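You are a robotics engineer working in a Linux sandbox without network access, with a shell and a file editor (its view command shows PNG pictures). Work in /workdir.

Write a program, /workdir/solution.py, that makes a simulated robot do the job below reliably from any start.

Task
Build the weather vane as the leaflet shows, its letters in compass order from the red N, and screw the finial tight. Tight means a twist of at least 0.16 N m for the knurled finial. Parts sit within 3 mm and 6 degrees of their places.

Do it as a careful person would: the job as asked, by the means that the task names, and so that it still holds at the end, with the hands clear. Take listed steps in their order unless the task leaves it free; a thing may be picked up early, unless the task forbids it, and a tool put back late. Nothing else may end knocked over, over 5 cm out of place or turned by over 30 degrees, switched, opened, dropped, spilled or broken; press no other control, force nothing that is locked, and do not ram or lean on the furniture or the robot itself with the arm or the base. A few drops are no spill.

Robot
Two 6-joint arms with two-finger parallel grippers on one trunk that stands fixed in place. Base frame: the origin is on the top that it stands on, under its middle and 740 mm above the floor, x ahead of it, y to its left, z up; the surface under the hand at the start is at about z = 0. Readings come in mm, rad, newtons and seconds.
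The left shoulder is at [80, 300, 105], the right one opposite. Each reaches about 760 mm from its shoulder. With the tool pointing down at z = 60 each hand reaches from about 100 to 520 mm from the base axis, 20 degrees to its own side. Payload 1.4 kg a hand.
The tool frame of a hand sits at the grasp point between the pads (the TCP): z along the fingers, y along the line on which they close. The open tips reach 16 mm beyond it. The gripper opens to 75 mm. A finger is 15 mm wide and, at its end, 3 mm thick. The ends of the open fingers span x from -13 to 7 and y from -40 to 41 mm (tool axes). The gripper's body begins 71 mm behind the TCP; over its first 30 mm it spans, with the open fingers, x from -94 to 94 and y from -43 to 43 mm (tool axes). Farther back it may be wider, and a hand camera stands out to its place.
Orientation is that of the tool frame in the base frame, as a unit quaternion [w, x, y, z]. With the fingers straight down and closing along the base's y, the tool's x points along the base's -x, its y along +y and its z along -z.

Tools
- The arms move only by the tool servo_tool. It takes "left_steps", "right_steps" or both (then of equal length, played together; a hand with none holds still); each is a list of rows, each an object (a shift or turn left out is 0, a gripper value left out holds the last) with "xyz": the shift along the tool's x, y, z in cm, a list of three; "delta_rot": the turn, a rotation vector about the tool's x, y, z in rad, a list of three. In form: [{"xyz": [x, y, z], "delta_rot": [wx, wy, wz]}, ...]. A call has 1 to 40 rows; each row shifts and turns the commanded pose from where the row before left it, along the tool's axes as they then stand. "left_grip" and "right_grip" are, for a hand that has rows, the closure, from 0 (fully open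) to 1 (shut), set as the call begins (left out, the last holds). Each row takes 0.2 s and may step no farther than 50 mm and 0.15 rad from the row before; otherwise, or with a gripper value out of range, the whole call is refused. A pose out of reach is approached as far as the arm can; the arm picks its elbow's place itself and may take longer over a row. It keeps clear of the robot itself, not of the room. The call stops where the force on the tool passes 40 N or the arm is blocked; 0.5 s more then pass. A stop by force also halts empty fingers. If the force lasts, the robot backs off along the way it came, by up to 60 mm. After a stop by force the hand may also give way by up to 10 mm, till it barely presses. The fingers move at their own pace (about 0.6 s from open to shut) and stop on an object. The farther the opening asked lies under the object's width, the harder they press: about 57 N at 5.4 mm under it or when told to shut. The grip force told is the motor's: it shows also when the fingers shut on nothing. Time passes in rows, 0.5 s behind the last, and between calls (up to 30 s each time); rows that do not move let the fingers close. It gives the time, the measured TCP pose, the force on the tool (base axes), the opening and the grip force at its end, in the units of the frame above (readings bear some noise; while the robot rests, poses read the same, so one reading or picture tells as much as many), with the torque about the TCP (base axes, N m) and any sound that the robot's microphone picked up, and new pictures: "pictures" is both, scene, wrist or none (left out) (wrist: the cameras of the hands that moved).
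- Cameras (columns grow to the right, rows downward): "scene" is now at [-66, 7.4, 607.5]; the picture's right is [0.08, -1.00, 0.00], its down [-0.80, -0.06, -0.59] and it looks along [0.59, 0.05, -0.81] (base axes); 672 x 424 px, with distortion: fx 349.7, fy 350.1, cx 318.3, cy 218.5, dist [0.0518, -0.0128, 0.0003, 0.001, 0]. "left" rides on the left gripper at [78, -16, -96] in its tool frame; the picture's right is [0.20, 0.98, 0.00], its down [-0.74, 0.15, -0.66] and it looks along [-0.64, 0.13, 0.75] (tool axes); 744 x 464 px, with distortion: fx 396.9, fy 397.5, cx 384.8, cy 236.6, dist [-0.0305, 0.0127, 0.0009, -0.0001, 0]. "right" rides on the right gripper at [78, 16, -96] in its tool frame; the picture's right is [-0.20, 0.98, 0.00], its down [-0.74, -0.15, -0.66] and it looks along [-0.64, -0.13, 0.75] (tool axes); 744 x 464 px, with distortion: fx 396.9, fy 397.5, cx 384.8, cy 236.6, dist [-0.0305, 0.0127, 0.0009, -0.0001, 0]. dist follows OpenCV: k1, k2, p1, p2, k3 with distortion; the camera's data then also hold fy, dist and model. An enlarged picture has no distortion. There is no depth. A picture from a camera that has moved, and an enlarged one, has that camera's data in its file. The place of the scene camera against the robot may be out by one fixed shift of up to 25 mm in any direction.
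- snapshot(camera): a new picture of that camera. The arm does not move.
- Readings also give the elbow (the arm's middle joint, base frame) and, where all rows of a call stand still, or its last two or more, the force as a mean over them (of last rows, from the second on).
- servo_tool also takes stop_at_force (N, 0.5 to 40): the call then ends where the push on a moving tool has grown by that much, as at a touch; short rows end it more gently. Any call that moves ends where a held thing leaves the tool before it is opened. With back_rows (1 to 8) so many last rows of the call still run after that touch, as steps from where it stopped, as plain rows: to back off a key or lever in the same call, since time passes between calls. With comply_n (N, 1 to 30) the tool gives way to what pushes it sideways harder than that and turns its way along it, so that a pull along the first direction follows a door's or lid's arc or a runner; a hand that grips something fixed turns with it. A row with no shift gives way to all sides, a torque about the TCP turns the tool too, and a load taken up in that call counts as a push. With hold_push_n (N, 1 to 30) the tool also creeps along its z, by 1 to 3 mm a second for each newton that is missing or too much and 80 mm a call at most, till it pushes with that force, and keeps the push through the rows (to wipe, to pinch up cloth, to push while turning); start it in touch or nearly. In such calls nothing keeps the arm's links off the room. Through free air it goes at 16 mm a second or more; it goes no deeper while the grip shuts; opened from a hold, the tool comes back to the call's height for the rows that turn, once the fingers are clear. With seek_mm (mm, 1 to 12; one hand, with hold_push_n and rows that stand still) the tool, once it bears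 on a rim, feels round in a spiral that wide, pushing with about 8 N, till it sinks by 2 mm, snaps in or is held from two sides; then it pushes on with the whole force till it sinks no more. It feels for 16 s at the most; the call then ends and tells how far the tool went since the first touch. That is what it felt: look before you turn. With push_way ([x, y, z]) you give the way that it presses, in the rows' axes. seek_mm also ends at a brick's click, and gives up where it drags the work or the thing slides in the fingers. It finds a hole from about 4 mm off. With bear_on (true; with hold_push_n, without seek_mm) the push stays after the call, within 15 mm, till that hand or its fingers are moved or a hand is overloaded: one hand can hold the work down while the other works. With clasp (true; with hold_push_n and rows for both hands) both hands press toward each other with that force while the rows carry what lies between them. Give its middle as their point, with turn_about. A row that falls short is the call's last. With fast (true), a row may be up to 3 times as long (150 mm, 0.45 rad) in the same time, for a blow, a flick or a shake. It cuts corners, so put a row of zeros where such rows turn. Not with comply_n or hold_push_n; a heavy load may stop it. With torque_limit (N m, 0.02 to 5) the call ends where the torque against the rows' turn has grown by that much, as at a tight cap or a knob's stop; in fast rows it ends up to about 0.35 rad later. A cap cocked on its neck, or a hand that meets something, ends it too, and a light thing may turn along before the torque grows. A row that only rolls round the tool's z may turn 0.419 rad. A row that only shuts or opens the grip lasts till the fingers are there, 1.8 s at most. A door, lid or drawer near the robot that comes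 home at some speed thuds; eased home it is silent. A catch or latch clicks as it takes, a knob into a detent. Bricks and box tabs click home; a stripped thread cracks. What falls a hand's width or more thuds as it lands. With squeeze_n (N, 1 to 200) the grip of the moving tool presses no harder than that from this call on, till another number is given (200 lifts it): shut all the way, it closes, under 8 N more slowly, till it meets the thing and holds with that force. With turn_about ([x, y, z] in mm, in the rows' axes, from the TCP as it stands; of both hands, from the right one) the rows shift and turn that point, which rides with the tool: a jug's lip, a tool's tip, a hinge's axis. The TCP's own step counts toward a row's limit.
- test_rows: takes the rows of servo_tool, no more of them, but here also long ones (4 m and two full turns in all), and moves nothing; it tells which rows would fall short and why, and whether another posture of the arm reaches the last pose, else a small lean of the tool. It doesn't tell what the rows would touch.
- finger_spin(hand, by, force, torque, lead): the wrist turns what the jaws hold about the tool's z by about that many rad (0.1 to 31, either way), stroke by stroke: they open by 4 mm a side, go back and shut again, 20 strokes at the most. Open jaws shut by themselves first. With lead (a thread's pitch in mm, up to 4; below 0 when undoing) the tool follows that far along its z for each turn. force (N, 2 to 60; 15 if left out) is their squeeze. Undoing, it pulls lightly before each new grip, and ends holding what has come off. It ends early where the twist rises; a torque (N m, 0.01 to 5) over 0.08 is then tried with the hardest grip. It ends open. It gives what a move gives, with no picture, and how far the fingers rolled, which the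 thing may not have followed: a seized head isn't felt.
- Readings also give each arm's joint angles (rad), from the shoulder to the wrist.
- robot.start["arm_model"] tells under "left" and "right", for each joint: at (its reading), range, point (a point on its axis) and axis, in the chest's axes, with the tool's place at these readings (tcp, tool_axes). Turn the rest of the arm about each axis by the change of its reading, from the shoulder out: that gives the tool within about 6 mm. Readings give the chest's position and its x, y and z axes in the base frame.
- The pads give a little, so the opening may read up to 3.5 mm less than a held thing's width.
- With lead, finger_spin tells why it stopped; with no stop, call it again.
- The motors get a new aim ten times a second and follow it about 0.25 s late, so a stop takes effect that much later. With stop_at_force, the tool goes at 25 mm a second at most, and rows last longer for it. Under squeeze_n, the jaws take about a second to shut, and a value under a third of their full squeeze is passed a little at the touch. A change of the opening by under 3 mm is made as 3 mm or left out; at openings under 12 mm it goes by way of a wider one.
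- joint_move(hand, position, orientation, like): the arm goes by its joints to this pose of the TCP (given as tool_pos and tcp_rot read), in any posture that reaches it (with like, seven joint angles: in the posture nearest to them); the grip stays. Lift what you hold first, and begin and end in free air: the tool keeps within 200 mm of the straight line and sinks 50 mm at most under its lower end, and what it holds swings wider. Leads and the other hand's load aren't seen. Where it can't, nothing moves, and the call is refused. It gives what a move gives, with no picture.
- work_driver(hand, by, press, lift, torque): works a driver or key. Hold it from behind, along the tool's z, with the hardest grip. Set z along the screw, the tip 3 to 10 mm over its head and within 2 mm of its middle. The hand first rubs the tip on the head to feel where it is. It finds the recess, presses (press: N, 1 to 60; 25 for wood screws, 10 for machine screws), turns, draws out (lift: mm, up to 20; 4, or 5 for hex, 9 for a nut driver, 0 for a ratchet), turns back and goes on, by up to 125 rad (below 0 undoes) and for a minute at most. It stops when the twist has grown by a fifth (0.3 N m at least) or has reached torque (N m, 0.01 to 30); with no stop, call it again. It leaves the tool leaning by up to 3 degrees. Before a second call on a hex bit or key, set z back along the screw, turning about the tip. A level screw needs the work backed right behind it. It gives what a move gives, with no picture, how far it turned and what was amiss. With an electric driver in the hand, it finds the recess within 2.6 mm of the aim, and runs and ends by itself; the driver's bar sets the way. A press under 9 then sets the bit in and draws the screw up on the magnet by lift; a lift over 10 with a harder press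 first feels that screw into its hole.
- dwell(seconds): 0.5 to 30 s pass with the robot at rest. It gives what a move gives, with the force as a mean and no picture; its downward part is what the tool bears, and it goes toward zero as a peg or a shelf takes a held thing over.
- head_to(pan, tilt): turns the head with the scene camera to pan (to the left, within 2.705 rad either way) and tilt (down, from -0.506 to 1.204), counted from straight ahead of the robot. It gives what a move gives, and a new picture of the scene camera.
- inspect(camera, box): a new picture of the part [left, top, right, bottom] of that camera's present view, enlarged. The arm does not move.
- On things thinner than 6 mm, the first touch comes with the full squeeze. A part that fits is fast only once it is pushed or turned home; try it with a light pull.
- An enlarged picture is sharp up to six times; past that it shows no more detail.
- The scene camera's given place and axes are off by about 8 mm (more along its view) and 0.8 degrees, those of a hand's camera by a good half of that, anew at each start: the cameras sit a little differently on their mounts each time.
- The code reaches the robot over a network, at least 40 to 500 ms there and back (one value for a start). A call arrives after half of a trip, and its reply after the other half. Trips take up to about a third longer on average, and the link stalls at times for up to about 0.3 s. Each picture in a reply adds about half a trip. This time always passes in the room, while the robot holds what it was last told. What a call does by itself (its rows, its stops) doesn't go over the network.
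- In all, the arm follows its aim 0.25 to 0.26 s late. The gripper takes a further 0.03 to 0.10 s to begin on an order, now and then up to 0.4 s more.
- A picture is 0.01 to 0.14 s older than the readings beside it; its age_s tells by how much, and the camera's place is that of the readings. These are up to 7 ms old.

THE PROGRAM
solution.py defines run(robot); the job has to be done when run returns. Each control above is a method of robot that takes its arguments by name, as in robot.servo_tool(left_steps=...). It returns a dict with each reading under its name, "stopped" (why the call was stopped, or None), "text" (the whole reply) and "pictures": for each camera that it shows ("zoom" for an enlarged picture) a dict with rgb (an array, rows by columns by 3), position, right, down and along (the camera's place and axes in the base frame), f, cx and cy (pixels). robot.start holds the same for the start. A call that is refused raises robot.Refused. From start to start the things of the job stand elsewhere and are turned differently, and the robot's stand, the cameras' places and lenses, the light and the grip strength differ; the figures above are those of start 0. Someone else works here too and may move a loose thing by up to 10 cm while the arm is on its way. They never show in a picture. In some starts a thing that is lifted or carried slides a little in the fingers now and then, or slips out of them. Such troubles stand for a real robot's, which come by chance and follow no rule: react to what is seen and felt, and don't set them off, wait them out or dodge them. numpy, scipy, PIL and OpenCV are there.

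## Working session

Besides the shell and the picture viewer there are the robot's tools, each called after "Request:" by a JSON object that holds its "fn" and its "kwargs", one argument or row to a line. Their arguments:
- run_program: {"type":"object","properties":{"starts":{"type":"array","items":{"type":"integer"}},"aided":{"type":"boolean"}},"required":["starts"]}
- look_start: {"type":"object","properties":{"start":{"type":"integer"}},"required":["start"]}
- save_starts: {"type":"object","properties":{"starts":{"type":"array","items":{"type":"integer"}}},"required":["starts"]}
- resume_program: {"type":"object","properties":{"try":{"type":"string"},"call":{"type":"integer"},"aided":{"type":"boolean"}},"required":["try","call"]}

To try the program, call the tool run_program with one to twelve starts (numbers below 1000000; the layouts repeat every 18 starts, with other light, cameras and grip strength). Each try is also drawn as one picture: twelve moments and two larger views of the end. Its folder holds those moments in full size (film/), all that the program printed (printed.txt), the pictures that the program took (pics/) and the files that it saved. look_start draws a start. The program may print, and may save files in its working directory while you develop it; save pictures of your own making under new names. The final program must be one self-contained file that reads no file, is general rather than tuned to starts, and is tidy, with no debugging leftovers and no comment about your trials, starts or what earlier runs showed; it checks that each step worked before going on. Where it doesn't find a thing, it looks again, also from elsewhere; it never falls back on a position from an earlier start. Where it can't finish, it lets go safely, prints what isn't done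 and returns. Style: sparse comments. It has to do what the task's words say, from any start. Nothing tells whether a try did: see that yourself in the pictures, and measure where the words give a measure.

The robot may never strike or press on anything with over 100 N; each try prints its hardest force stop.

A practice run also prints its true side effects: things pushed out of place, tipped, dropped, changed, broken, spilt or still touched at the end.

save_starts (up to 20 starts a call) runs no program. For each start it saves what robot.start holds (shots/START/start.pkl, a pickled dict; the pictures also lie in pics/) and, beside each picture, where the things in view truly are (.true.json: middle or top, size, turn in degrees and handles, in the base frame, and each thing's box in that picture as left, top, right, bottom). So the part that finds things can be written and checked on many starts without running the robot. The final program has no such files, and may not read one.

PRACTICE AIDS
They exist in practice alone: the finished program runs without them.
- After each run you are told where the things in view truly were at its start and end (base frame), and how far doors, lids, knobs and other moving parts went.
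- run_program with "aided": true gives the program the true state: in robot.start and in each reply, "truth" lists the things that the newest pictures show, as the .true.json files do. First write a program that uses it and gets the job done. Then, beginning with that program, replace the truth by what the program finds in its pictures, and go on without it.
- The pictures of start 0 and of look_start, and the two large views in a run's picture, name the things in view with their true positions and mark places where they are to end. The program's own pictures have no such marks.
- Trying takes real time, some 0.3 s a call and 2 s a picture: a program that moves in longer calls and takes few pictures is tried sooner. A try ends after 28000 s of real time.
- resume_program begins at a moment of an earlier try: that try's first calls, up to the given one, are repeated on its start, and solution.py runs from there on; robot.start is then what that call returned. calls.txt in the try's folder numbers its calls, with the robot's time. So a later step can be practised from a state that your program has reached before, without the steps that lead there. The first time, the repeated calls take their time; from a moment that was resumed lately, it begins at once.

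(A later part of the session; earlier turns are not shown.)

```bash
cd /workdir; cat src/j_look.py
```

```text
# ---------------------------------------------------------------- moving about and looking

NEW_POSE, NEAR_POSE, AT_REST = (6, 6, 6, 3, 3, 3), (2, 2, 2, 0.8, 0.8, 0.8), (1.4, 1.4, 1.4, 0.5, 0.5, 0.5)


def camera_turns(view, things, span):
    """Some turns of a camera, the likeliest first, that bring the outlines of things onto edges."""
    outlines = [Outline(view, t, things, int(t.solid.radius), False) for t in things]
    if sum(len(o.P) for o in outlines) < 20:
        return []
    u, normal, weight = (np.concatenate([getattr(o, name) for o in outlines]) for name in ('u', 'normal', 'weight'))
    rays = np.c_[u - view.centre, np.full(len(u), view.f)]
    sectors = np.round(heading(normal) / (PI / 8)).astype(int) % 8
    maps = view.edge_maps(4)
    swings = np.linspace(-span, span, 2 * int(span / 0.01) + 1)
    turns = np.stack(grid(swings, swings, swings[::2]), 1)
    scores = []
    for R in np.array_split(Rot.from_rotvec(turns).as_matrix(), len(swings)):
        x, y = np.clip((view.pixels(rays @ R) + 0.5) / 4, 0, view.size // 4 - 1).astype(int).T
        scores.append(weight @ maps[sectors[:, None], y, x])
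    scores, found = np.concatenate(scores) * (1 - 0.1 * (turns ** 2).sum(1) / span ** 2), []
    for _ in range(6):
        found.append(turns[scores.argmax()])
        scores[np.linalg.norm(turns - found[-1], axis=1) < 2 * DEG] = 0
    return found


def rocked(kind, angles):
    """Turns of a part about its own axes, by some degrees either way, that leave most of its edges near their places."""
    return [turning(rot(axis * angle * DEG), kind.solid.P.mean(0)) for angle in angles for axis in (EY, -EY, EX, -EX, EZ, -EZ)]


class Observer:
    def __init__(self, rig, bench):
        self.rig, self.bench, self.arms = rig, bench, rig.arms

    def travel(self, arm, goal, opening=None, clear=True):
        """Takes an arm to a posture; the other arm is parked first if it is in the way."""
        bench, width, load = self.bench, opening or arm.opening, arm.load()
        self.rig.aim = arm, goal
        shared, alone = (bench.obstacles(arm, alone=a).of_arm(arm.hand, goal[None], width, load)[0] for a in (False, True))
        if alone < -2 or arm.margin(goal) < 0.01:
            raise Trouble(f'the {arm.hand} arm has no room where it has to go')
        path = find_path(arm.hand, arm.q, goal, bench.obstacles(arm), width, load) if shared >= min(alone, 15) else None
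        if path is None and clear:
            self.park(self.arms[OTHER[arm.hand]], False)
            return self.travel(arm, goal, opening, False)
        if path is None:
            raise Trouble(f'the {arm.hand} arm finds no free way')
        arm.follow(path[1:], 170, learn=0.5, **arm.jaws(opening))

    def arrive(self, arm, T, away, opening=None):
        """Takes a hand to T and locates it. Where that is narrow, it first stops short, along the vector away, and locates it there."""
        Q = ik(arm.hand, shifted(T, np.arange(4)[:, None] * 20 * away))
        room = self.bench.obstacles(arm, alone=True).of_arm(arm.hand, Q, opening or arm.opening, arm.load())
        k = np.argmax(np.minimum(room, 16) - np.arange(4) - 50 * (arm.margin(Q) < 0.05))
        self.rig.aim = arm, Q[0]
        if room[0] < -2 or arm.margin(Q[0]) < 0.01:
            raise Trouble(f'the {arm.hand} arm has no room where it has to go')
        self.travel(arm, Q[k], opening)
        if k:
            self.locate(arm)
            arm.come(T, -20 * k * away, 60)
        return self.locate(arm)

    def park(self, arm, clear=True):
        if norm(arm.q - PARK[arm.hand]) > 0.15:
            self.travel(arm, PARK[arm.hand], clear=clear)

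    def calibrate_camera(self, arm):
        """Finds where a hand's camera sits against its fingers."""
        pairs = []
        for opening in (25, OPEN):
            arm.grip(opening)
            tips = [(x, y * (opening / 2 + 8), z) for x in (-25, 7) for y in (-1, 1) for z in (-20, 16)]
            view = self.rig.look(arm.hand, apply(arm.frame.T, tips), 10)
            view.blockers = []
            pairs += [(view, Frame(finger.T, arm.frame, solid=finger.solid)) for finger in arm.fingers]
        fit = Fit([], [], search=10, pairs=pairs, loose={arm.mount: (4, 4, 4, 0.4, 0.4, 0.4)})
        note('mount', arm.hand, fit.support(), arm.mount.T[:3, 3])  #dbg

    def calibrate_arm(self, arm):
        """Learns an arm's reading error from postures high over the large things."""
        large = [t for t in self.bench.things if t.kind.colour in ('green', 'wood')]
        for thing in sorted(large, key=lambda t: -SIDE[arm.hand] * t.T[1, 3]):
            Q, _, cost = self.posts(arm, thing.T[:3, 3], (380, 440, 500), (36, 46, 56))
            if np.isfinite(cost.min()):
                self.travel(arm, Q[cost.argmin()])
                view, seen = self.locate(arm)
                if seen and thing.kind is CUP_RACK:
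                    self.check_rack(arm, view, thing, seen)
        self.park(arm)

    def check_rack(self, arm, view, rack, seen):
        """Finds which way round the cup rack stands."""
        start, found = rack.T, []
        for turn in (0, PI):
            rack.T = start @ pose(R=rz(turn))
            fit = Fit([view, self.bench.sight.view], list({rack, *seen}), 0, WIDE_REACHES, 300, others=self.bench.things, loose={rack: FLAT, arm.frame: NEW_POSE})
            found.append((fit.support(rack), rack.T, arm.frame.T))
            fit.undo()
        note('rack', [f[0] for f in found])  #dbg
        _, rack.T, arm.frame.T = max(found, key=lambda f: f[0])
        arm.learn()

    def locate(self, arm):
        """Finds a hand's true pose from the known things that its camera sees; gives the view and those things."""
        view = self.rig.enlarge(arm.hand, vec(0, 0), self.rig.size(arm.hand))
        dump(self, [arm], [view], [], {}, 0, ())  #dbg
        return view, self.locate_in(arm, view)

    def locate_in(self, arm, view):
        eye, start = view.frame.world(), arm.frame.T
        near = [t for t in self.bench.things if t.kind is not LEAFLET and all(t is not a.held for a in self.arms.values())
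                and view.inside(view.project(t.balls()[:, :3])).mean() > 0.05 and norm(t.middle() - eye[:3, 3]) < 700]
        best = 0, start, []
        for turn in camera_turns(view, near, (5 if arm.fixes else 10) * DEG):
            arm.frame.T = turning(rot(eye[:3, :3] @ turn), eye[:3, 3]) @ start
            arm.frame.expect(start, NEW_POSE if arm.fixes else 2 * vec(*NEW_POSE))
            fit = Fit([view], near, search=18, reaches=(9, 7, 5, 3.5, 2.5, 1.8), most=110, others=[arm.held] * bool(arm.held))
            sure = [t for t in near if fit.support(t) > 0.5]
            if sum(map(fit.seen, sure)) > 150 and (len(sure) > 1 or apart(start, arm.frame.T)[0] < 9):
                best = max(best, (fit.support(), arm.frame.T, sure), key=lambda b: b[0])
            if best[0] > 0.65:
                break
        note('locate', arm.hand, best[0], len(near), len(best[2]), vec(*apart(start, best[1])) / (1, DEG))  #dbg
        arm.frame.T = best[1] if best[0] > 0.5 else start
        show('locate', [view], near)  #dbg
        if best[0] > 0.5:
            arm.learn()
        arm.update()
        return best[2] if best[0] > 0.5 else []

    def views_of(self, arms, P, spare):
        return [self.rig.look(camera, P, spare) for camera in ['scene'] + [arm.hand for arm in arms]]

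    def measure(self, arms, views, bodies, loose, search=3.0, context=()):
        """Fits bodies and hands to views from the scene camera and the cameras of some arms, the working one first."""
        dump(self, arms, views, bodies, loose, search, context)  #dbg
        pairs = list(context) + [(view, body) for view in views for body in bodies]
        pairs += [(view, finger) for view in views for finger in arms[0].fingers if view.frame is not arms[0].mount]
        others = [t for t in self.bench.things if t not in bodies]
        loose = {**{arm.frame: AT_REST for arm in arms}, arms[0].frame: NEAR_POSE, **loose}
        fit = Fit([], bodies, search, (3.5, 2.5, 1.6, 1.0, 0.7) if search > 4 else (2.0, 1.3, 0.9, 0.7), 240, pairs, others, loose)
        note('measure', [(b.kind.name[:6], [f'{fit.support(b, view=v):.2f}/{fit.seen(b, view=v):.0f}' for v in views]) for b in bodies],  #dbg
             [np.r_[f.T[:3, 3] - T[:3, 3], apart(f.T, T)[1] / DEG] for f, T in fit.before.items()])  #dbg
        show('measure', views, bodies + arms[0].fingers)  #dbg
        return fit

    def posts(self, arm, target, distances, rises):
        """Postures, the present one first, from which a hand's camera would face a point; the camera's poses; their costs."""
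        distance, azimuth, rise = grid(distances, np.arange(-2.2, 2.21, 0.2) + heading(target - BASE[arm.hand]), vec(*rises) * DEG)
        R = tool_rot(azimuth, 62 * DEG - rise)
        sight = (rz(azimuth) @ ry(rise))[..., 0]
        Q = ik(arm.hand, pose(target - sight * distance[:, None] - R @ arm.mount.T[:3, 3], R))
        Q = np.vstack([arm.q, Q[arm.margin(Q) > 0.17]])
        eyes = fk(arm.hand, Q) @ arm.mount.T
        ray = target - eyes[:, :3, 3]
        fit = (unit(ray) * (fk(arm.hand, Q)[:, :3, :3] @ ry(-28 * DEG) @ EZ)).sum(1) > 0.992
        obstacles = self.bench.obstacles(arm, alone=True, extra=self.bench.swept([CUP, FISH, *LETTERS]))
        fit[fit] = obstacles.of_arm(arm.hand, Q[fit], OPEN) > 24
        cost = np.linalg.norm(ray, axis=1) / 250 + 2 * (unit(ray) @ unit(target - self.rig.scene.world()[:3, 3])) ** 2
        return Q, eyes[:, :3, 3], np.where(fit, cost + arm.shyness(fk(arm.hand, Q)), np.inf)

    def hidden_share(self, eyes, P, blockers):
        """For each eye, the share of some points that is hidden by solids at their poses."""
        shares = np.zeros(len(eyes))
        for k, eye in enumerate(eyes):
            shares[k] = np.any([solid.hides(apply(inv(T), eye), apply(inv(T), P), grow=1) for solid, T in blockers] + [0 * P[:, 0]], 0).mean()
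        return shares

    def look_out(self, P, distances, part=None):
        """Takes a free hand to where its camera sees some points well; gives the arm and its view of the table."""
        options, target = [], P.mean(0)
        blockers = [(t.solid, t.world()) for t in self.bench.things if t is not part and norm(t.middle() - target) < t.solid.radius + 120]
        for arm in [a for a in self.arms.values() if a.held is None]:
            Q, eyes, cost = self.posts(arm, target, distances, (30, 42, 54, 66))
            live = np.argsort(cost)[:min(50, np.isfinite(cost).sum())]
            cost[live] += 5 * self.hidden_share(eyes[live], P, blockers)
            if part and part.kind is FISH:
                cost[live] += 4 - 4 * abs(unit(eyes[live] - target) @ part.T[:3, 1])
            options += [(cost[k], arm, Q[k]) for k in live]
        if not options:
            return None, None
        _, arm, q = min(options, key=lambda o: o[0])
        self.travel(arm, q, OPEN)
        return arm, Sight(self.locate(arm)[0], self.bench.wall)

    def examine(self, part):
        """Looks at a loose part from close by and takes the pose that fits this and the scene camera's picture best."""
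        bench, kind = self.bench, part.kind
        part.checked, seen = True, Thing(kind, part.T)
        arm, close = self.look_out(apply(part.T, core_of(kind)[::3]), (180, 220, 270, 330), part)
        if arm is None:
            return
        others = [t for t in bench.things if t is not part and (t.parent or norm(t.middle() - part.middle()) < t.solid.radius + 160)]
        sights, starts = [close, bench.sight][:2 - part.disturbed], [part.T]
        frees = [sight.free(kind.colour, others, BASES) for sight in sights]
        for sight, free in zip(sights, frees):
            around = free & sight.mask(np.r_[part.middle(), kind.solid.radius / 2 + 20][None])
            for seed in sight.seeds(around, 8.0, 1):
                starts += [t.T for leaning in (False, True) for _, t in sight.best(kind, seed, free, others, leaning)[:3]]

        def rated(T):
            thing = Thing(kind, T)
            fit = Fit([s.view for s in sights], [thing], 14, WIDE_REACHES[1:], 200, others=others, loose={thing: (10, 10, 8, 10, 10, 10), arm.frame: AT_REST})
            ratings = []
            for sight, free, outline in zip(sights, frees, fit.outlines):
                thing.quality = sight.quality(outline, others)
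                ratings.append(sight.rate(thing, free, others))
            result = np.average(ratings, weights=(2, 1)[:len(sights)]), thing.T, arm.frame.T
            fit.undo()
            return result

        found = [rated(T) for T in starts]
        for _ in range(2):
            rating, T, _ = max(found, key=lambda f: f[0])
            found += [rated(T @ S) for S in rocked(kind, (13, 28))] if 0.25 < rating < 0.62 else []
        part.quality, T, arm.frame.T = max(found, key=lambda f: f[0])
        note('examine', kind.name, [f[0] for f in found], vec(*apart(part.T, T)) / (1, DEG), T[:3, 3], T[2, :3])  #dbg
        part.T = T
        show('examine', [s.view for s in sights], [part])  #dbg
        if part.quality < 0.4:
            bench.things.remove(part)
            bench.ghosts = bench.ghosts[-2:] + [seen]
            raise Trouble(f'the {kind.name} is not where it was seen')
        arm.learn()
        if kind is FISH:
            self.right_way_up(arm, part)

    def right_way_up(self, arm, fish):
        """The fish's eye is above its middle line."""
        view = self.rig.look(arm.hand, apply(fish.T, [(x, 0, z) for x in (-70, -20) for z in (-5, 31)]), 6)
        flipped = fish.T @ pose((0, 0, 26), rx(PI))
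        patch = np.stack(grid(np.arange(-8, 8.1, 0.5), [0], np.arange(-5, 5.1, 0.5)), 1) + (-36, 0, 13)
        u = view.project(apply(fish.T, patch)).astype(np.float32)
        light = cv2.remap(view.smooth[..., 0], u[:, :1], u[:, 1:], cv2.INTER_LINEAR)[:, 0]
        dark = light < 0.6 * np.median(light)
        note('eye', dark.sum(), patch[dark].mean(0) if dark.any() else '')  #dbg
        show('eye', [view], [fish])  #dbg
        if dark.sum() > 6 and patch[dark, 2].mean() < 12:
            fish.T = flipped

    def look_around(self):
        """Searches the table with the hands' cameras till all parts are known."""
        bench = self.bench
        behind = bench.sight.view.on_level(bench.sight.view.project(apply(bench.foot.T, (0, 0, 100))), 0)
        for spot in [behind, bench.foot.T[:3, 3]] + [vec(x, y, 0) for x in (480, 230) for y in (0, 260, -260, 450, -450)]:
            if not bench.missing(PARTS):
                return
            arm, sight = self.look_out(spot + ring(50, 5, 8), (280, 340, 400))
            if arm:
                known = list(bench.things)
                bench.hunt(sight)
                for thing in bench.things:
                    thing.disturbed |= thing not in known
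                show('around', [sight.view], bench.things)  #dbg
```

```bash
cd /workdir; cat src/k_work.py
```

```text
# ---------------------------------------------------------------- taking and fitting one part

IN_HAND, STANDING, LYING = (1.5, 0.6, 1.5, 2, 3, 2), (2, 2, 0.6, 0.5, 0.5, 4), (2.5, 2.5, 1.5, 4, 4, 4)
LIGHT_GRIP, FIRM_GRIP, TWISTS, PITCH = 15.0, 36.0, (0.25, 0.29, 0.32, 0.32), 1.25
SQUEEZE, DRAW = 30.0, 28.0


def swung(part, degrees):
    """The pose of a held part after a turn between the finger tips."""
    return turning(rot(degrees * DEG), vec(-2, 0, 10)) @ part.T


class Worker(Observer):
    def find_hub(self, hub, arms):
        """Finds how a hub is turned, which may be any way; gives the views."""
        views = self.views_of(arms, apply(hub.world(), np.vstack([ring(100, z, 8) for z in (0, 65)])), 12)
        self.bench.find_turn(hub, views, PI if self.bench.on(hub) else hub.kind.period / 2)
        return views

    def find_part(self, arm, part, context=None):
        """Measures a hand against a part that it is about to take; a context comes with a hand that has only just arrived."""
        bench, new = self.bench, context is not None
        hub = [t for t in part.chain() if t.kind in WAYS and t.parent]
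        if hub and new:
            views = self.find_hub(hub[0], [arm])
        else:
            P = np.vstack([t.balls()[:, :3] for t in [part] + hub] + [apply(arm.frame.T, [(0, 0, 10)])])
            views = self.views_of([arm], P, 22 if new else 11)
        bodies, loose = bench.mounted(part, True) if part.parent else ([part], {part: STANDING if part.T[2, 2] > 0.9999 else LYING})
        tries = [(part.T, search, {**loose, arm.frame: NEW_POSE if search > 3 else NEAR_POSE}) for search in (3.0, 9.0, 20.0)[new:]]
        if new and loose[part] is LYING:
            tries += [(part.T @ S, 9.0, tries[0][2]) for S in rocked(part.kind, [12])]
        fit = self.best_fit([arm], views, bodies, tries, 0.72 if new else 0.6, context or ())
        if fit.support(part, *hub) < 0.42:
            fit.undo()
            part.checked = bool(hub)
            raise Trouble(f'the {part.kind.name} is not where it was')
        arm.learn()
        bench.reseat()

    def approach(self, plan, play=PLAY):
        """Brings the open fingers round a part."""
        arm, part, opening = plan.arm, plan.part, plan.width + 2 * play

        def tool(back):
            return backed(part.world() @ plan.symmetry @ plan.grasp, back)

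        whole, seen = self.arrive(arm, tool(BACK), -tool(0)[:3, 2], opening)
        context = [(whole, t) for t in seen if t is not part and t.parent is None]
        for attempt in range(5):
            self.find_part(arm, part, None if attempt else context)
            miss = (inv(tool(14)) @ arm.frame.T)[:3, 3]
            if attempt and norm(miss[:2]) < 0.9 + 0.4 * attempt + (play - PLAY) / 3:
                break
            Q = ik(arm.hand, np.array([tool(14), tool(0)]))
            if self.bench.obstacles(arm, [part]).of_arm(arm.hand, Q, opening).min() < -2 or arm.margin(Q).min() < 0.02:
                raise Trouble(f'the {part.kind.name} lies otherwise than was thought')
            arm.come(tool(14), tool(0)[:3, 2] * 16)
        note('pick miss', miss)  #dbg
        arm.follow(arm.line(tool(0)), 40)

    def pick(self, plan):
        arm, part = plan.arm, plan.part
        self.approach(plan)
        off = (inv(part.world() @ plan.symmetry @ plan.grasp) @ arm.frame.T)[:3, 3]
        arm.grip(0, SQUEEZE)
        note('width', arm.opening, off)  #dbg
        part.checked = False
        if not -3.7 < arm.opening - plan.width < 3:
            arm.grip(plan.width + 2 * PLAY)
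            raise Trouble(f'the fingers missed the {part.kind.name}')
        lifted = shifted(arm.frame.T, LIFT * EZ)
        sockets = [(t, seat) for t in self.bench.things for seat in RACK_SEATS
                   if t.kind is LETTER_RACK and norm(apply(t.T, seat) - part.T[:3, 3]) < 12]
        arm.take(part, inv(plan.grasp @ pose(off * (1, 0, 1))), plan.width)
        if sockets:
            self.draw(arm, *sockets[0])
        arm.follow(arm.line(lifted), 45)
        self.find_in_hand([arm])

    def draw(self, arm, rack, seat):
        """Rocks a peg out of its socket; where it binds, the light rack comes along and is set down again."""
        part, flat, t = arm.held, rack.T, np.linspace(0, 1, 61)[:, None]
        home, tool = part.world(), arm.frame.T
        level = pose(home[:3, 3], rz(heading(home[:3, 0])))
        far_end = vec(0, -math.copysign(125, seat[1]), 0)
        hanging = flat @ turning(rx(math.asin(DRAW / (seat - far_end)[1])), far_end)
        for rocking in (3, 4.5, 6):
            swings = Rot.from_rotvec(rocking * DEG * np.sin(2 * PI * t * (5, 3, 2)) * (1, 1, 0.5)).as_matrix()
            arm.follow(ik(arm.hand, level @ pose(DRAW * t * EZ + vec(0, 0, -9) - swings @ vec(0, 0, -9), swings) @ inv(part.T)), 70)
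            views = self.views_of([arm], apply(flat, seat + np.vstack([ring(60, z, 8) for z in (-32, 30)])), 5)
            fit = self.best_fit([arm], views, [rack], [(T, 9.0, {rack: (4, 4, 3, 2, 2, 3)}) for T in (flat, hanging)], 1.0)
            risen = apply(rack.T, seat)[2] - seat[2]
            note('drawn', rocking, risen, fit.support(rack), (rack.T - flat)[:3, 3])  #dbg
            fit.undo()
            if risen < 8:
                return
            arm.follow(arm.line(tool), 40)
        self.let_go(arm, None, home)
        raise Trouble(f'the {part.kind.name} sticks in its rack')

    def best_fit(self, arms, views, bodies, tries, enough, context=()):
        """Fits bodies till each view agrees well enough; a try is a pose of the first, a search and what may move."""
        part, start, found = bodies[0], bodies[0].T, []
        for part.T, search, loose in tries:
            fit = self.measure(arms, views, bodies, loose, search, context)
            least = min([o.support() for o in fit.outlines if o.body in bodies and o.weight.sum() > max(20, 0.15 * fit.seen(o.body))], default=0)
            found.append((fit.support() + fit.support(part) + least - 0.02 * min(len(found), 3), fit, {frame: frame.T for frame in fit.before}))
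            fit.before[part] = start
            fit.undo()
            if least > enough:
                break
        _, fit, poses = max(found, key=lambda f: f[0])
        for frame, T in poses.items():
            frame.T = T
        return fit

    def find_in_hand(self, arms):
        """Measures how a part sits in the fingers, also if it has slid or swung in them."""
        arm, part = arms[0], arms[0].held
        views = self.views_of(arms, part.balls()[:, :3], 22)
        swings = [EY * a for a in (0, 12, -12, 25, -25, 40, -40, 60, -60)]
        swings += [part.T[:3, 0] * a for a in (15, -15, 35, -35, 60, -60) if arm.width < 7]
        fit = self.best_fit(arms, views, [part], [(swung(part, swing), 10.0, {part: (3, 1, 3, 4, 6, 4)}) for swing in swings], 0.58)
        if fit.support(part) < 0.42:
            fit.undo()
            raise Trouble(f'the {part.kind.name} is not seen in the fingers')
        arm.learn()
        for watcher in arms[1:]:
            watcher.update()

    def watch_post(self, plan, arm):
        """A posture in which the idle arm is out of the way and its camera sees the place where a part engages."""
        worker, site, mouth = plan.arm, plan.site, plan.site.mouth()
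        pick, hover = plan.part.world() @ plan.symmetry @ plan.grasp, site.goal(site.entry) @ plan.grasp
        poses = [pick, shifted(pick, 90 * EZ), shifted(hover, 40 * EZ), site.goal(plan.height) @ plan.grasp]
        poses += [turning(rz(-a), mouth) @ hover for a in np.linspace(0, plan.turn or FIRST_STROKE, 5) if site.way == 'screw']
        work = ik(worker.hand, np.array(poses))
        work = np.vstack([work, np.linspace(work[1], work[2], 6)])
        Q, eyes, cost = self.posts(arm, mouth, (190, 230, 280, 340, 400, 470), (-4, 8, 20, 32, 45))
        centres, radii = arm_balls(arm.hand, Q)
        room = ball_gaps(centres, radii, worker.balls(work)).min(1)
        lines = np.vstack([beads(P, self.rig.scene.world()[:3, 3], 22) for P in (mouth, pick[:3, 3])])
        cost += np.where(room > 30, 30 * np.exp(-abs(room) / 25), np.inf) + 3 * (ball_gaps(centres, radii, lines).min(1) < 0)
        cost += 2 * (unit(mouth - eyes) @ unit(mouth - (hover @ worker.mount.T)[:3, 3])) ** 2
        cost[0] -= 1.0
        blockers = [(BODIES[worker.hand], hover)] + [(f, hover @ pose(s * plan.width / 2 * EY)) for s, f in FINGERS.items()]
        blockers += [(t.solid, t.world()) for t in self.bench.things if t.parent and t is not plan.part and site.way == 'peg' and t is not site.host]
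        live = np.argsort(cost)[:min(60, np.isfinite(cost).sum())]
        cost[live] += 8 * self.hidden_share(eyes[live], mouth + np.vstack([ring(6, z, 4) for z in (-6, 1, 8, 16)]), blockers)
        note('post', arm.hand, len(live), cost[live].min() if len(live) else '')  #dbg
        return Q[live[cost[live].argmin()]] if len(live) else None

    def post_watcher(self, plan):
        """Sends the idle arm to watch, if it can; gives the arms whose cameras see the site."""
        arm = self.arms[OTHER[plan.arm.hand]]
        q = None if arm.held else self.watch_post(plan, arm)
        if q is None:
            self.park(arm)
            return [plan.arm]
        if norm(q - arm.q) > 1e-6:
            self.travel(arm, q)
            self.locate(arm)
            views = self.views_of([arm], plan.site.mouth() + np.vstack([ring(25, z, 4) for z in (-80, 20)]), 15)
            bodies, loose = self.site_bodies(plan.site, views)
            fit = self.best_fit([arm], views, bodies, [(bodies[0].T, search, {**loose, arm.frame: NEW_POSE}) for search in (7.0, 16.0)], 0.7)
            if fit.support(view=views[1]) < 0.6:
                fit.undo()
            arm.learn()
        return [plan.arm, arm]

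    def site_bodies(self, site, views=None):
        """The things that mark a site, and how far a fit may move them; with views, a hub's turn is looked for anew."""
        if views and site.way == 'peg':
            self.bench.find_turn(site.host, views, 0.5)
        bodies, loose = self.bench.mounted(site.host)
        return bodies + [t for t in self.bench.on(self.bench.foot)[-3:] if t.kind in ROUND], loose

    def gauge(self, plan, arms, search=3.0, new=False):
        """Measures a held part against its site: how far its leading end is from the seat, and how it is turned."""
        part, site = plan.part, plan.site
        tip = vec(0, 0, -PEG * (site.way == 'peg'))
        if new:
            self.bench.plant()
        views = self.views_of(arms, apply(part.world(), tip) + np.vstack([ring(20, z, 4) for z in (-30, 45)]), 8 + search)
        bodies, loose = self.site_bodies(site, new and views)
        loose[part] = IN_HAND
        wide = {**loose, **{arm.frame: NEW_POSE if new or arm is arms[0] else NEAR_POSE for arm in arms}}
        tries = [(part.T, search, {**loose, arms[0].frame: NEW_POSE if new else NEAR_POSE}), (part.T, 8.0, wide), (part.T, 16.0, wide)]
        tries += [(swung(part, 5 * axis), 10.0, wide) for axis in (EY, -EY, EX, -EX, EZ, -EZ) if new]
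        fit = self.best_fit(arms, views, [part] + bodies, tries, 0.68)
        if fit.support(part) < 0.42 or fit.support(site.host) < 0.35:
            fit.undo()
            self.bench.plant()
            self.find_in_hand(arms)
            fit = self.measure(arms, views, [part] + bodies, wide, 12.0)
            if fit.support(site.host) < 0.3:
                fit.undo()
                raise Trouble(f'the {site.host.kind.name} is not where it was')
        for arm in arms:
            arm.learn()
        off = inv(site.goal()) @ part.world()
        note('off', apply(off, tip) - tip - site.entry * EZ, rotvec(off[:3, :3]) / DEG)  #dbg
        return apply(off, tip) - tip, rotvec(off[:3, :3])

    def engage(self, plan, arms):
        """Lines a held part up over its site and lowers it till it is seen to have entered."""
        arm, part, site = plan.arm, plan.part, plan.site

        def tool(height):
            T = site.goal(height) @ inv(part.T)
            if reach_cost(arm, [T[None]], 0.01)[0] == np.inf:
                raise Trouble(f'the {part.kind.name} sits badly in the fingers')
            return T

        self.arrive(arm, tool(site.entry + HOVER), EZ)
        depth, enough = (4.5, 0.6) if site.way == 'screw' else (7.0, 3.0)
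        for attempt in range(4):
            arm.come(tool(site.entry + 13), -12 * EZ)
            for each in arms if attempt else []:
                self.locate(each)
            self.gauge(plan, arms, 9.0, True)
            for k in range(7):
                arm.come(tool(site.entry + 4.5), -15 * EZ)
                at, turn = self.gauge(plan, arms)
                slack = 1 + 0.12 * k
                if norm(at[:2]) < 0.8 * slack and norm(turn[:2]) < 1.2 * DEG * slack and (site.way != 'peg' or abs(turn[2]) < 2.5 * DEG * slack):
                    break
            arm.go_on(shifted(arm.frame.T, (site.entry - depth - at[2]) * EZ))
            for shake in (1.1, 1.3, None):
                at, turn = self.gauge(plan, arms, 6.0)
                if at[2] < site.entry - enough and norm(at[:2]) < 2.0:
                    return at[2]
                if not shake or norm(at[:2]) > 3.0:
                    break
                arm.shake_to(tool(site.entry - depth), shake)
        raise Trouble(f'the {part.kind.name} does not go in')

    def let_go(self, arm, host, T):
        part, width = arm.held, arm.width
        part.T, part.parent, arm.held = T, host, None
        arm.grip(width + 2 * PLAY)
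        self.back_off(arm)

    def back_off(self, arm):
        """Draws a hand out along its fingers, or upward where that is freer."""
        T, obstacles = arm.frame.T, self.bench.obstacles(arm)
        lines = [arm.line(shifted(backed(T, back), up * EZ)) for back, up in ((BACK, 0), (BACK, 12), (BACK / 2, 0), (BACK / 2, 25), (0, 30))]
        worth = [obstacles.of_arm(arm.hand, Q, arm.opening).clip(None, 6).mean() - 0.5 * k - 50 * (arm.margin(Q).min() < 0)
                 for k, Q in enumerate(lines)]
        arm.follow(lines[int(np.argmax(worth))], 70)

    def lower(self, plan, arms, height):
        """Takes a part that has entered down in growing steps, and rocks it on where it binds."""
        arm, part, site = plan.arm, plan.part, plan.site
        step, stalls = 9.0, 0
        while height > plan.height + 1:
            goal = max(plan.height - 1.2, height - step)
            if site.way == 'slide':
                site.seat = pose(site.seat[:3, 3], rz(heading(part.world()[:3, 0]) - heading(site.host.world()[:3, 0])))
            if step < 9:
                arm.shake_to(site.goal(goal) @ inv(part.T), 1.2)
            else:
                arm.follow(arm.line(site.goal(goal) @ inv(part.T)), 40)
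            height = self.gauge(plan, arms, 5.0)[0][2]
            if height < goal + 3.5:
                height, step = min(height, goal + 1.2), min(50, 2.2 * step)
            elif stalls < 4:
                note('STALL', height, goal)  #dbg
                step, stalls = 6.0, stalls + 1
            elif height > 4:
                raise Trouble(f'the {part.kind.name} binds on its way down')
            else:
                return

    def place(self, plan, arms):
        arm, part, site = plan.arm, plan.part, plan.site
        height = self.engage(plan, arms)
        if site.way == 'screw':
            self.twist(arm, FIRST_STROKE, 1.5)
            seat = pose(height * EZ) @ site.seat
        else:
            self.lower(plan, arms, height)
            seat = site.seat @ SAG if site.way == 'peg' else site.seat
        self.let_go(arm, site.host, seat)
        part.checked = False
        self.check_seat(part, arms)

    def check_seat(self, part, arms):
        """Measures a part that was let go of on the vane; one that isn't there is forgotten."""
        views = self.views_of(arms, part.balls()[:, :3], 20)
        seat = part.T  #dbg
        if part.kind in (HUB3, HUB4, FISH):
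            self.bench.find_turn(part, views, PI if part.kind is FISH else part.kind.period / 2)
        elif part.parent.kind in WAYS:
            self.bench.find_turn(part.parent, views, 0.7)
        bodies, loose = self.bench.mounted(part)
        loose[part] = (0.4, 0.4, 6, 2, 2, 4)
        fit = self.measure(arms, views, bodies, loose, 7.0)
        note('seated', part.kind.name, fit.support(part), (inv(seat) @ part.T)[:3, 3], rotvec((inv(seat) @ part.T)[:3, :3]) / DEG)  #dbg
        if fit.support(part) < 0.4:
            raise Trouble(f'the {part.kind.name} is not seen on the vane')
        part.checked = True
        self.bench.reseat()

    def lay(self, plan):
        """Puts a held part down on the table, as it is thought to sit in the fingers if it can't be seen there."""
        arm, part, site = plan.arm, plan.part, plan.site
        self.arrive(arm, site.goal(site.entry + HOVER) @ inv(part.T), EZ)
        planned = part.T
        try:
            self.find_in_hand([arm])
        except Trouble:
            if arm.opening < arm.width - 4.2:
                raise
        T = site.goal(0.3) @ inv(part.T)
        if apart(planned, part.T)[1] > 0.15 and self.bench.obstacles(arm).of_arm(arm.hand, ik(arm.hand, T[None]), arm.opening)[0] < 0 or reach_cost(arm, [T[None]], 0.01)[0] == np.inf:
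            T = site.goal(0.3) @ inv(planned)
            T = shifted(T, (0.3 - apply(T @ part.T, part.solid.points)[:, 2].min()).clip(0) * EZ)
        arm.come(T, -25 * EZ)
        self.let_go(arm, None, site.seat)
        views = self.views_of([arm], part.balls()[:, :3], 20)
        part.disturbed = True
        part.checked = self.measure([arm], views, [part], {part: STANDING if part.T[2, 2] > 0.9999 else LYING}, 9.0).support(part) > 0.55
        arm.learn()

    def twist(self, arm, turn, sink=0.0, speed=90.0):
        """Swings a hand clockwise about the mast."""
        axis, T = self.bench.foot.T[:3, 3], arm.frame.T
        steps = np.linspace(0, 1, int(abs(turn) / 0.05) + 2)[1:]
        arm.follow(ik(arm.hand, np.array([shifted(turning(rz(-turn * t), axis) @ T, -sink * t * EZ) for t in steps])), speed)

    def sweep(self, hub, plan):
        """Turns a hub on the mast by leading it between open fingers."""
        arm, idle = plan.arm, self.arms[OTHER[plan.arm.hand]]
        if self.bench.obstacles(idle, extra=self.bench.swept([CUP, *LETTERS])).of_arm(idle.hand, idle.q[None], idle.opening)[0] < 15:
            self.park(idle)
        self.approach(plan, LEAD_PLAY)
        slack = math.copysign(LEAD_PLAY / norm((arm.frame.T - hub.world())[:2, 3]), plan.turn)
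        start = hub.T  #dbg
        hub.T = hub.T @ pose(R=rz(plan.turn))
        self.twist(arm, -plan.turn - slack / 2, speed=55.0)
        self.back_off(arm)
        self.locate(arm)
        views = self.find_hub(hub, [arm])
        bodies, loose = self.bench.mounted(hub, True)
        fit = self.measure([arm], views, bodies, {**loose, arm.frame: NEW_POSE}, 9.0)
        note('swept', plan.turn / DEG, rotvec((inv(start) @ hub.T)[:3, :3]) / DEG, fit.support(hub, *self.bench.on(hub)))  #dbg
        if fit.support(hub, *self.bench.on(hub)) < 0.42:
            fit.undo()
            raise Trouble(f'the {hub.kind.name} is not seen after its turn')
        arm.learn()
        self.bench.reseat()

    def gauge_finial(self, finial, arms):
        """Measures how far the finial stands above its seat."""
        bench = self.bench
        bench.plant()
        bodies = [finial, bench.on(bench.foot)[-3], bench.foot]
        views = self.views_of(arms, apply(finial.world(), np.vstack([ring(18, z, 4) for z in (-65, 42)])), 10)
        loose = {bench.foot: PLANTED, finial: (0.2, 0.2, 2, 0.5, 0.5, 0.1)}
        wide = {**loose, **{arm.frame: NEW_POSE for arm in arms}}
        fit = self.best_fit(arms, views, bodies, [(finial.T, 5.0, loose), (finial.T, 10.0, wide), (finial.T, 24.0, wide)], 0.55)
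        if fit.support(finial) < 0.42 or finial.T[2, 3] < SEATS[-1] - 1.5:
            fit.undo()
            finial.checked = False
            raise Trouble('the finial is not seen on the mast')
        for arm, view in zip(arms, views[1:]):
            if fit.support(finial, view=view) > 0.42:
                arm.learn()
            arm.update()
        finial.T = pose(finial.T[2, 3] * EZ, rz(heading(finial.T[:3, 0])))
        note('finial', finial.T[2, 3] - SEATS[-1], bench.foot.T[:3, 3])  #dbg
        return finial.T[2, 3] - SEATS[-1]

    def screw(self, finial):
        """Turns the finial down stroke by stroke, till firm strokes at its seat stop on the twist or take it no farther."""
        plan = plan_strokes(self.bench, finial)
        if plan.cost == np.inf:
            raise Trouble('no hand can turn the finial')
        note('STROKES', plan.arm.hand, plan.cost, plan.turn / DEG, plan.start / DEG)  #dbg
        arm, turn, sink = plan.arm, plan.turn, PITCH * plan.turn / (2 * PI)
        finial.T = pose(finial.T[2, 3] * EZ, rz(plan.start))
        plan.site, arm.width = Site(self.bench.foot, pose(SEATS[-1] * EZ, rz(plan.start)), 6.0, 'screw'), plan.width

        def arc(end, down=0.0):
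            start = -heading((inv(finial.world()) @ arm.frame.T @ inv(plan.grasp))[:3, 0] @ rz(-turn / 2)) + turn / 2
            t = np.linspace(0, 1, int(abs(end - start) / 0.05) + 2)
            return ik(arm.hand, finial.world() @ pose(-down * t[:, None] * EZ, rz(-start - (end - start) * t)) @ plan.grasp)

        arms = self.post_watcher(plan)
        self.approach(plan)
        for k in (1, 2, 3):
            arm.follow(arc(turn * k / 3), 90, learn=0.5)
            height = self.gauge_finial(finial, arms)
        low, idle, checks, stop = height, 0, 0, ''
        while idle < 12 and checks < len(TWISTS):
            arm.follow(arc(0), 210)
            height = self.gauge_finial(finial, arms)
            low, idle = (height, 0) if height < low - 0.25 else (low, idle)
            if height < 1.2 or height < 2.2 and (idle > 3 or 'torque' in stop):
                stop = self.stroke(arm, arc, min(turn, 0.6) if checks else turn, 0.5, FIRM_GRIP, TWISTS[checks])
                checks, idle = checks + ('torque' in stop or not stop and idle > (1 if height < 0.5 else 4)), idle + 1
                continue
            for _ in range(int(np.clip((height - 0.7) / sink, 1, 4))):
                idle += 1
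                stop = self.stroke(arm, arc, turn, sink + (1.5 if idle > 5 and height > 6 else 0.5), LIGHT_GRIP, TWISTS[0])
                if stop:
                    break
                finial.T = shifted(finial.T, -sink * EZ)
        arm.follow(arc(0), 210)
        height = self.gauge_finial(finial, arms)
        self.back_off(arm)
        if checks < len(TWISTS) or height > 1.0:
            raise Trouble(f'the finial stays {height:.1f} mm above its seat')

    def stroke(self, arm, arc, turn, down, squeeze, twist):
        """Grips the finial, swings it round and lets go; tells what, if anything, stopped the swing."""
        if apart(arm.frame.T, fk(arm.hand, arc(0)[-1]))[1] > 0.2:
            arm.follow(arc(0), 210)
        arm.grip(0, squeeze)
        note('gripped', arm.opening, self.rig.reply[arm.hand + '_wrist_torque'], self.rig.reply[arm.hand + '_ft_force'])  #dbg
        if abs(arm.opening - arm.width + 1) > 2:
            arm.grip(arm.width + 2 * PLAY)
            raise Trouble('the fingers missed the finial')
        try:
            arm.follow(arc(turn, down), 160 if squeeze == LIGHT_GRIP else 100, torque_limit=twist)
        except Stopped as stop:
            return str(stop)
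        note('stroke', squeeze, self.rig.reply[arm.hand + '_wrist_torque'], self.rig.reply[arm.hand + '_ft_force'], (arm.order - arm.read) * 1000, self.rig.reply.get('sound'))  #dbg
        arm.grip(arm.width + 2 * PLAY)
        return ''
```

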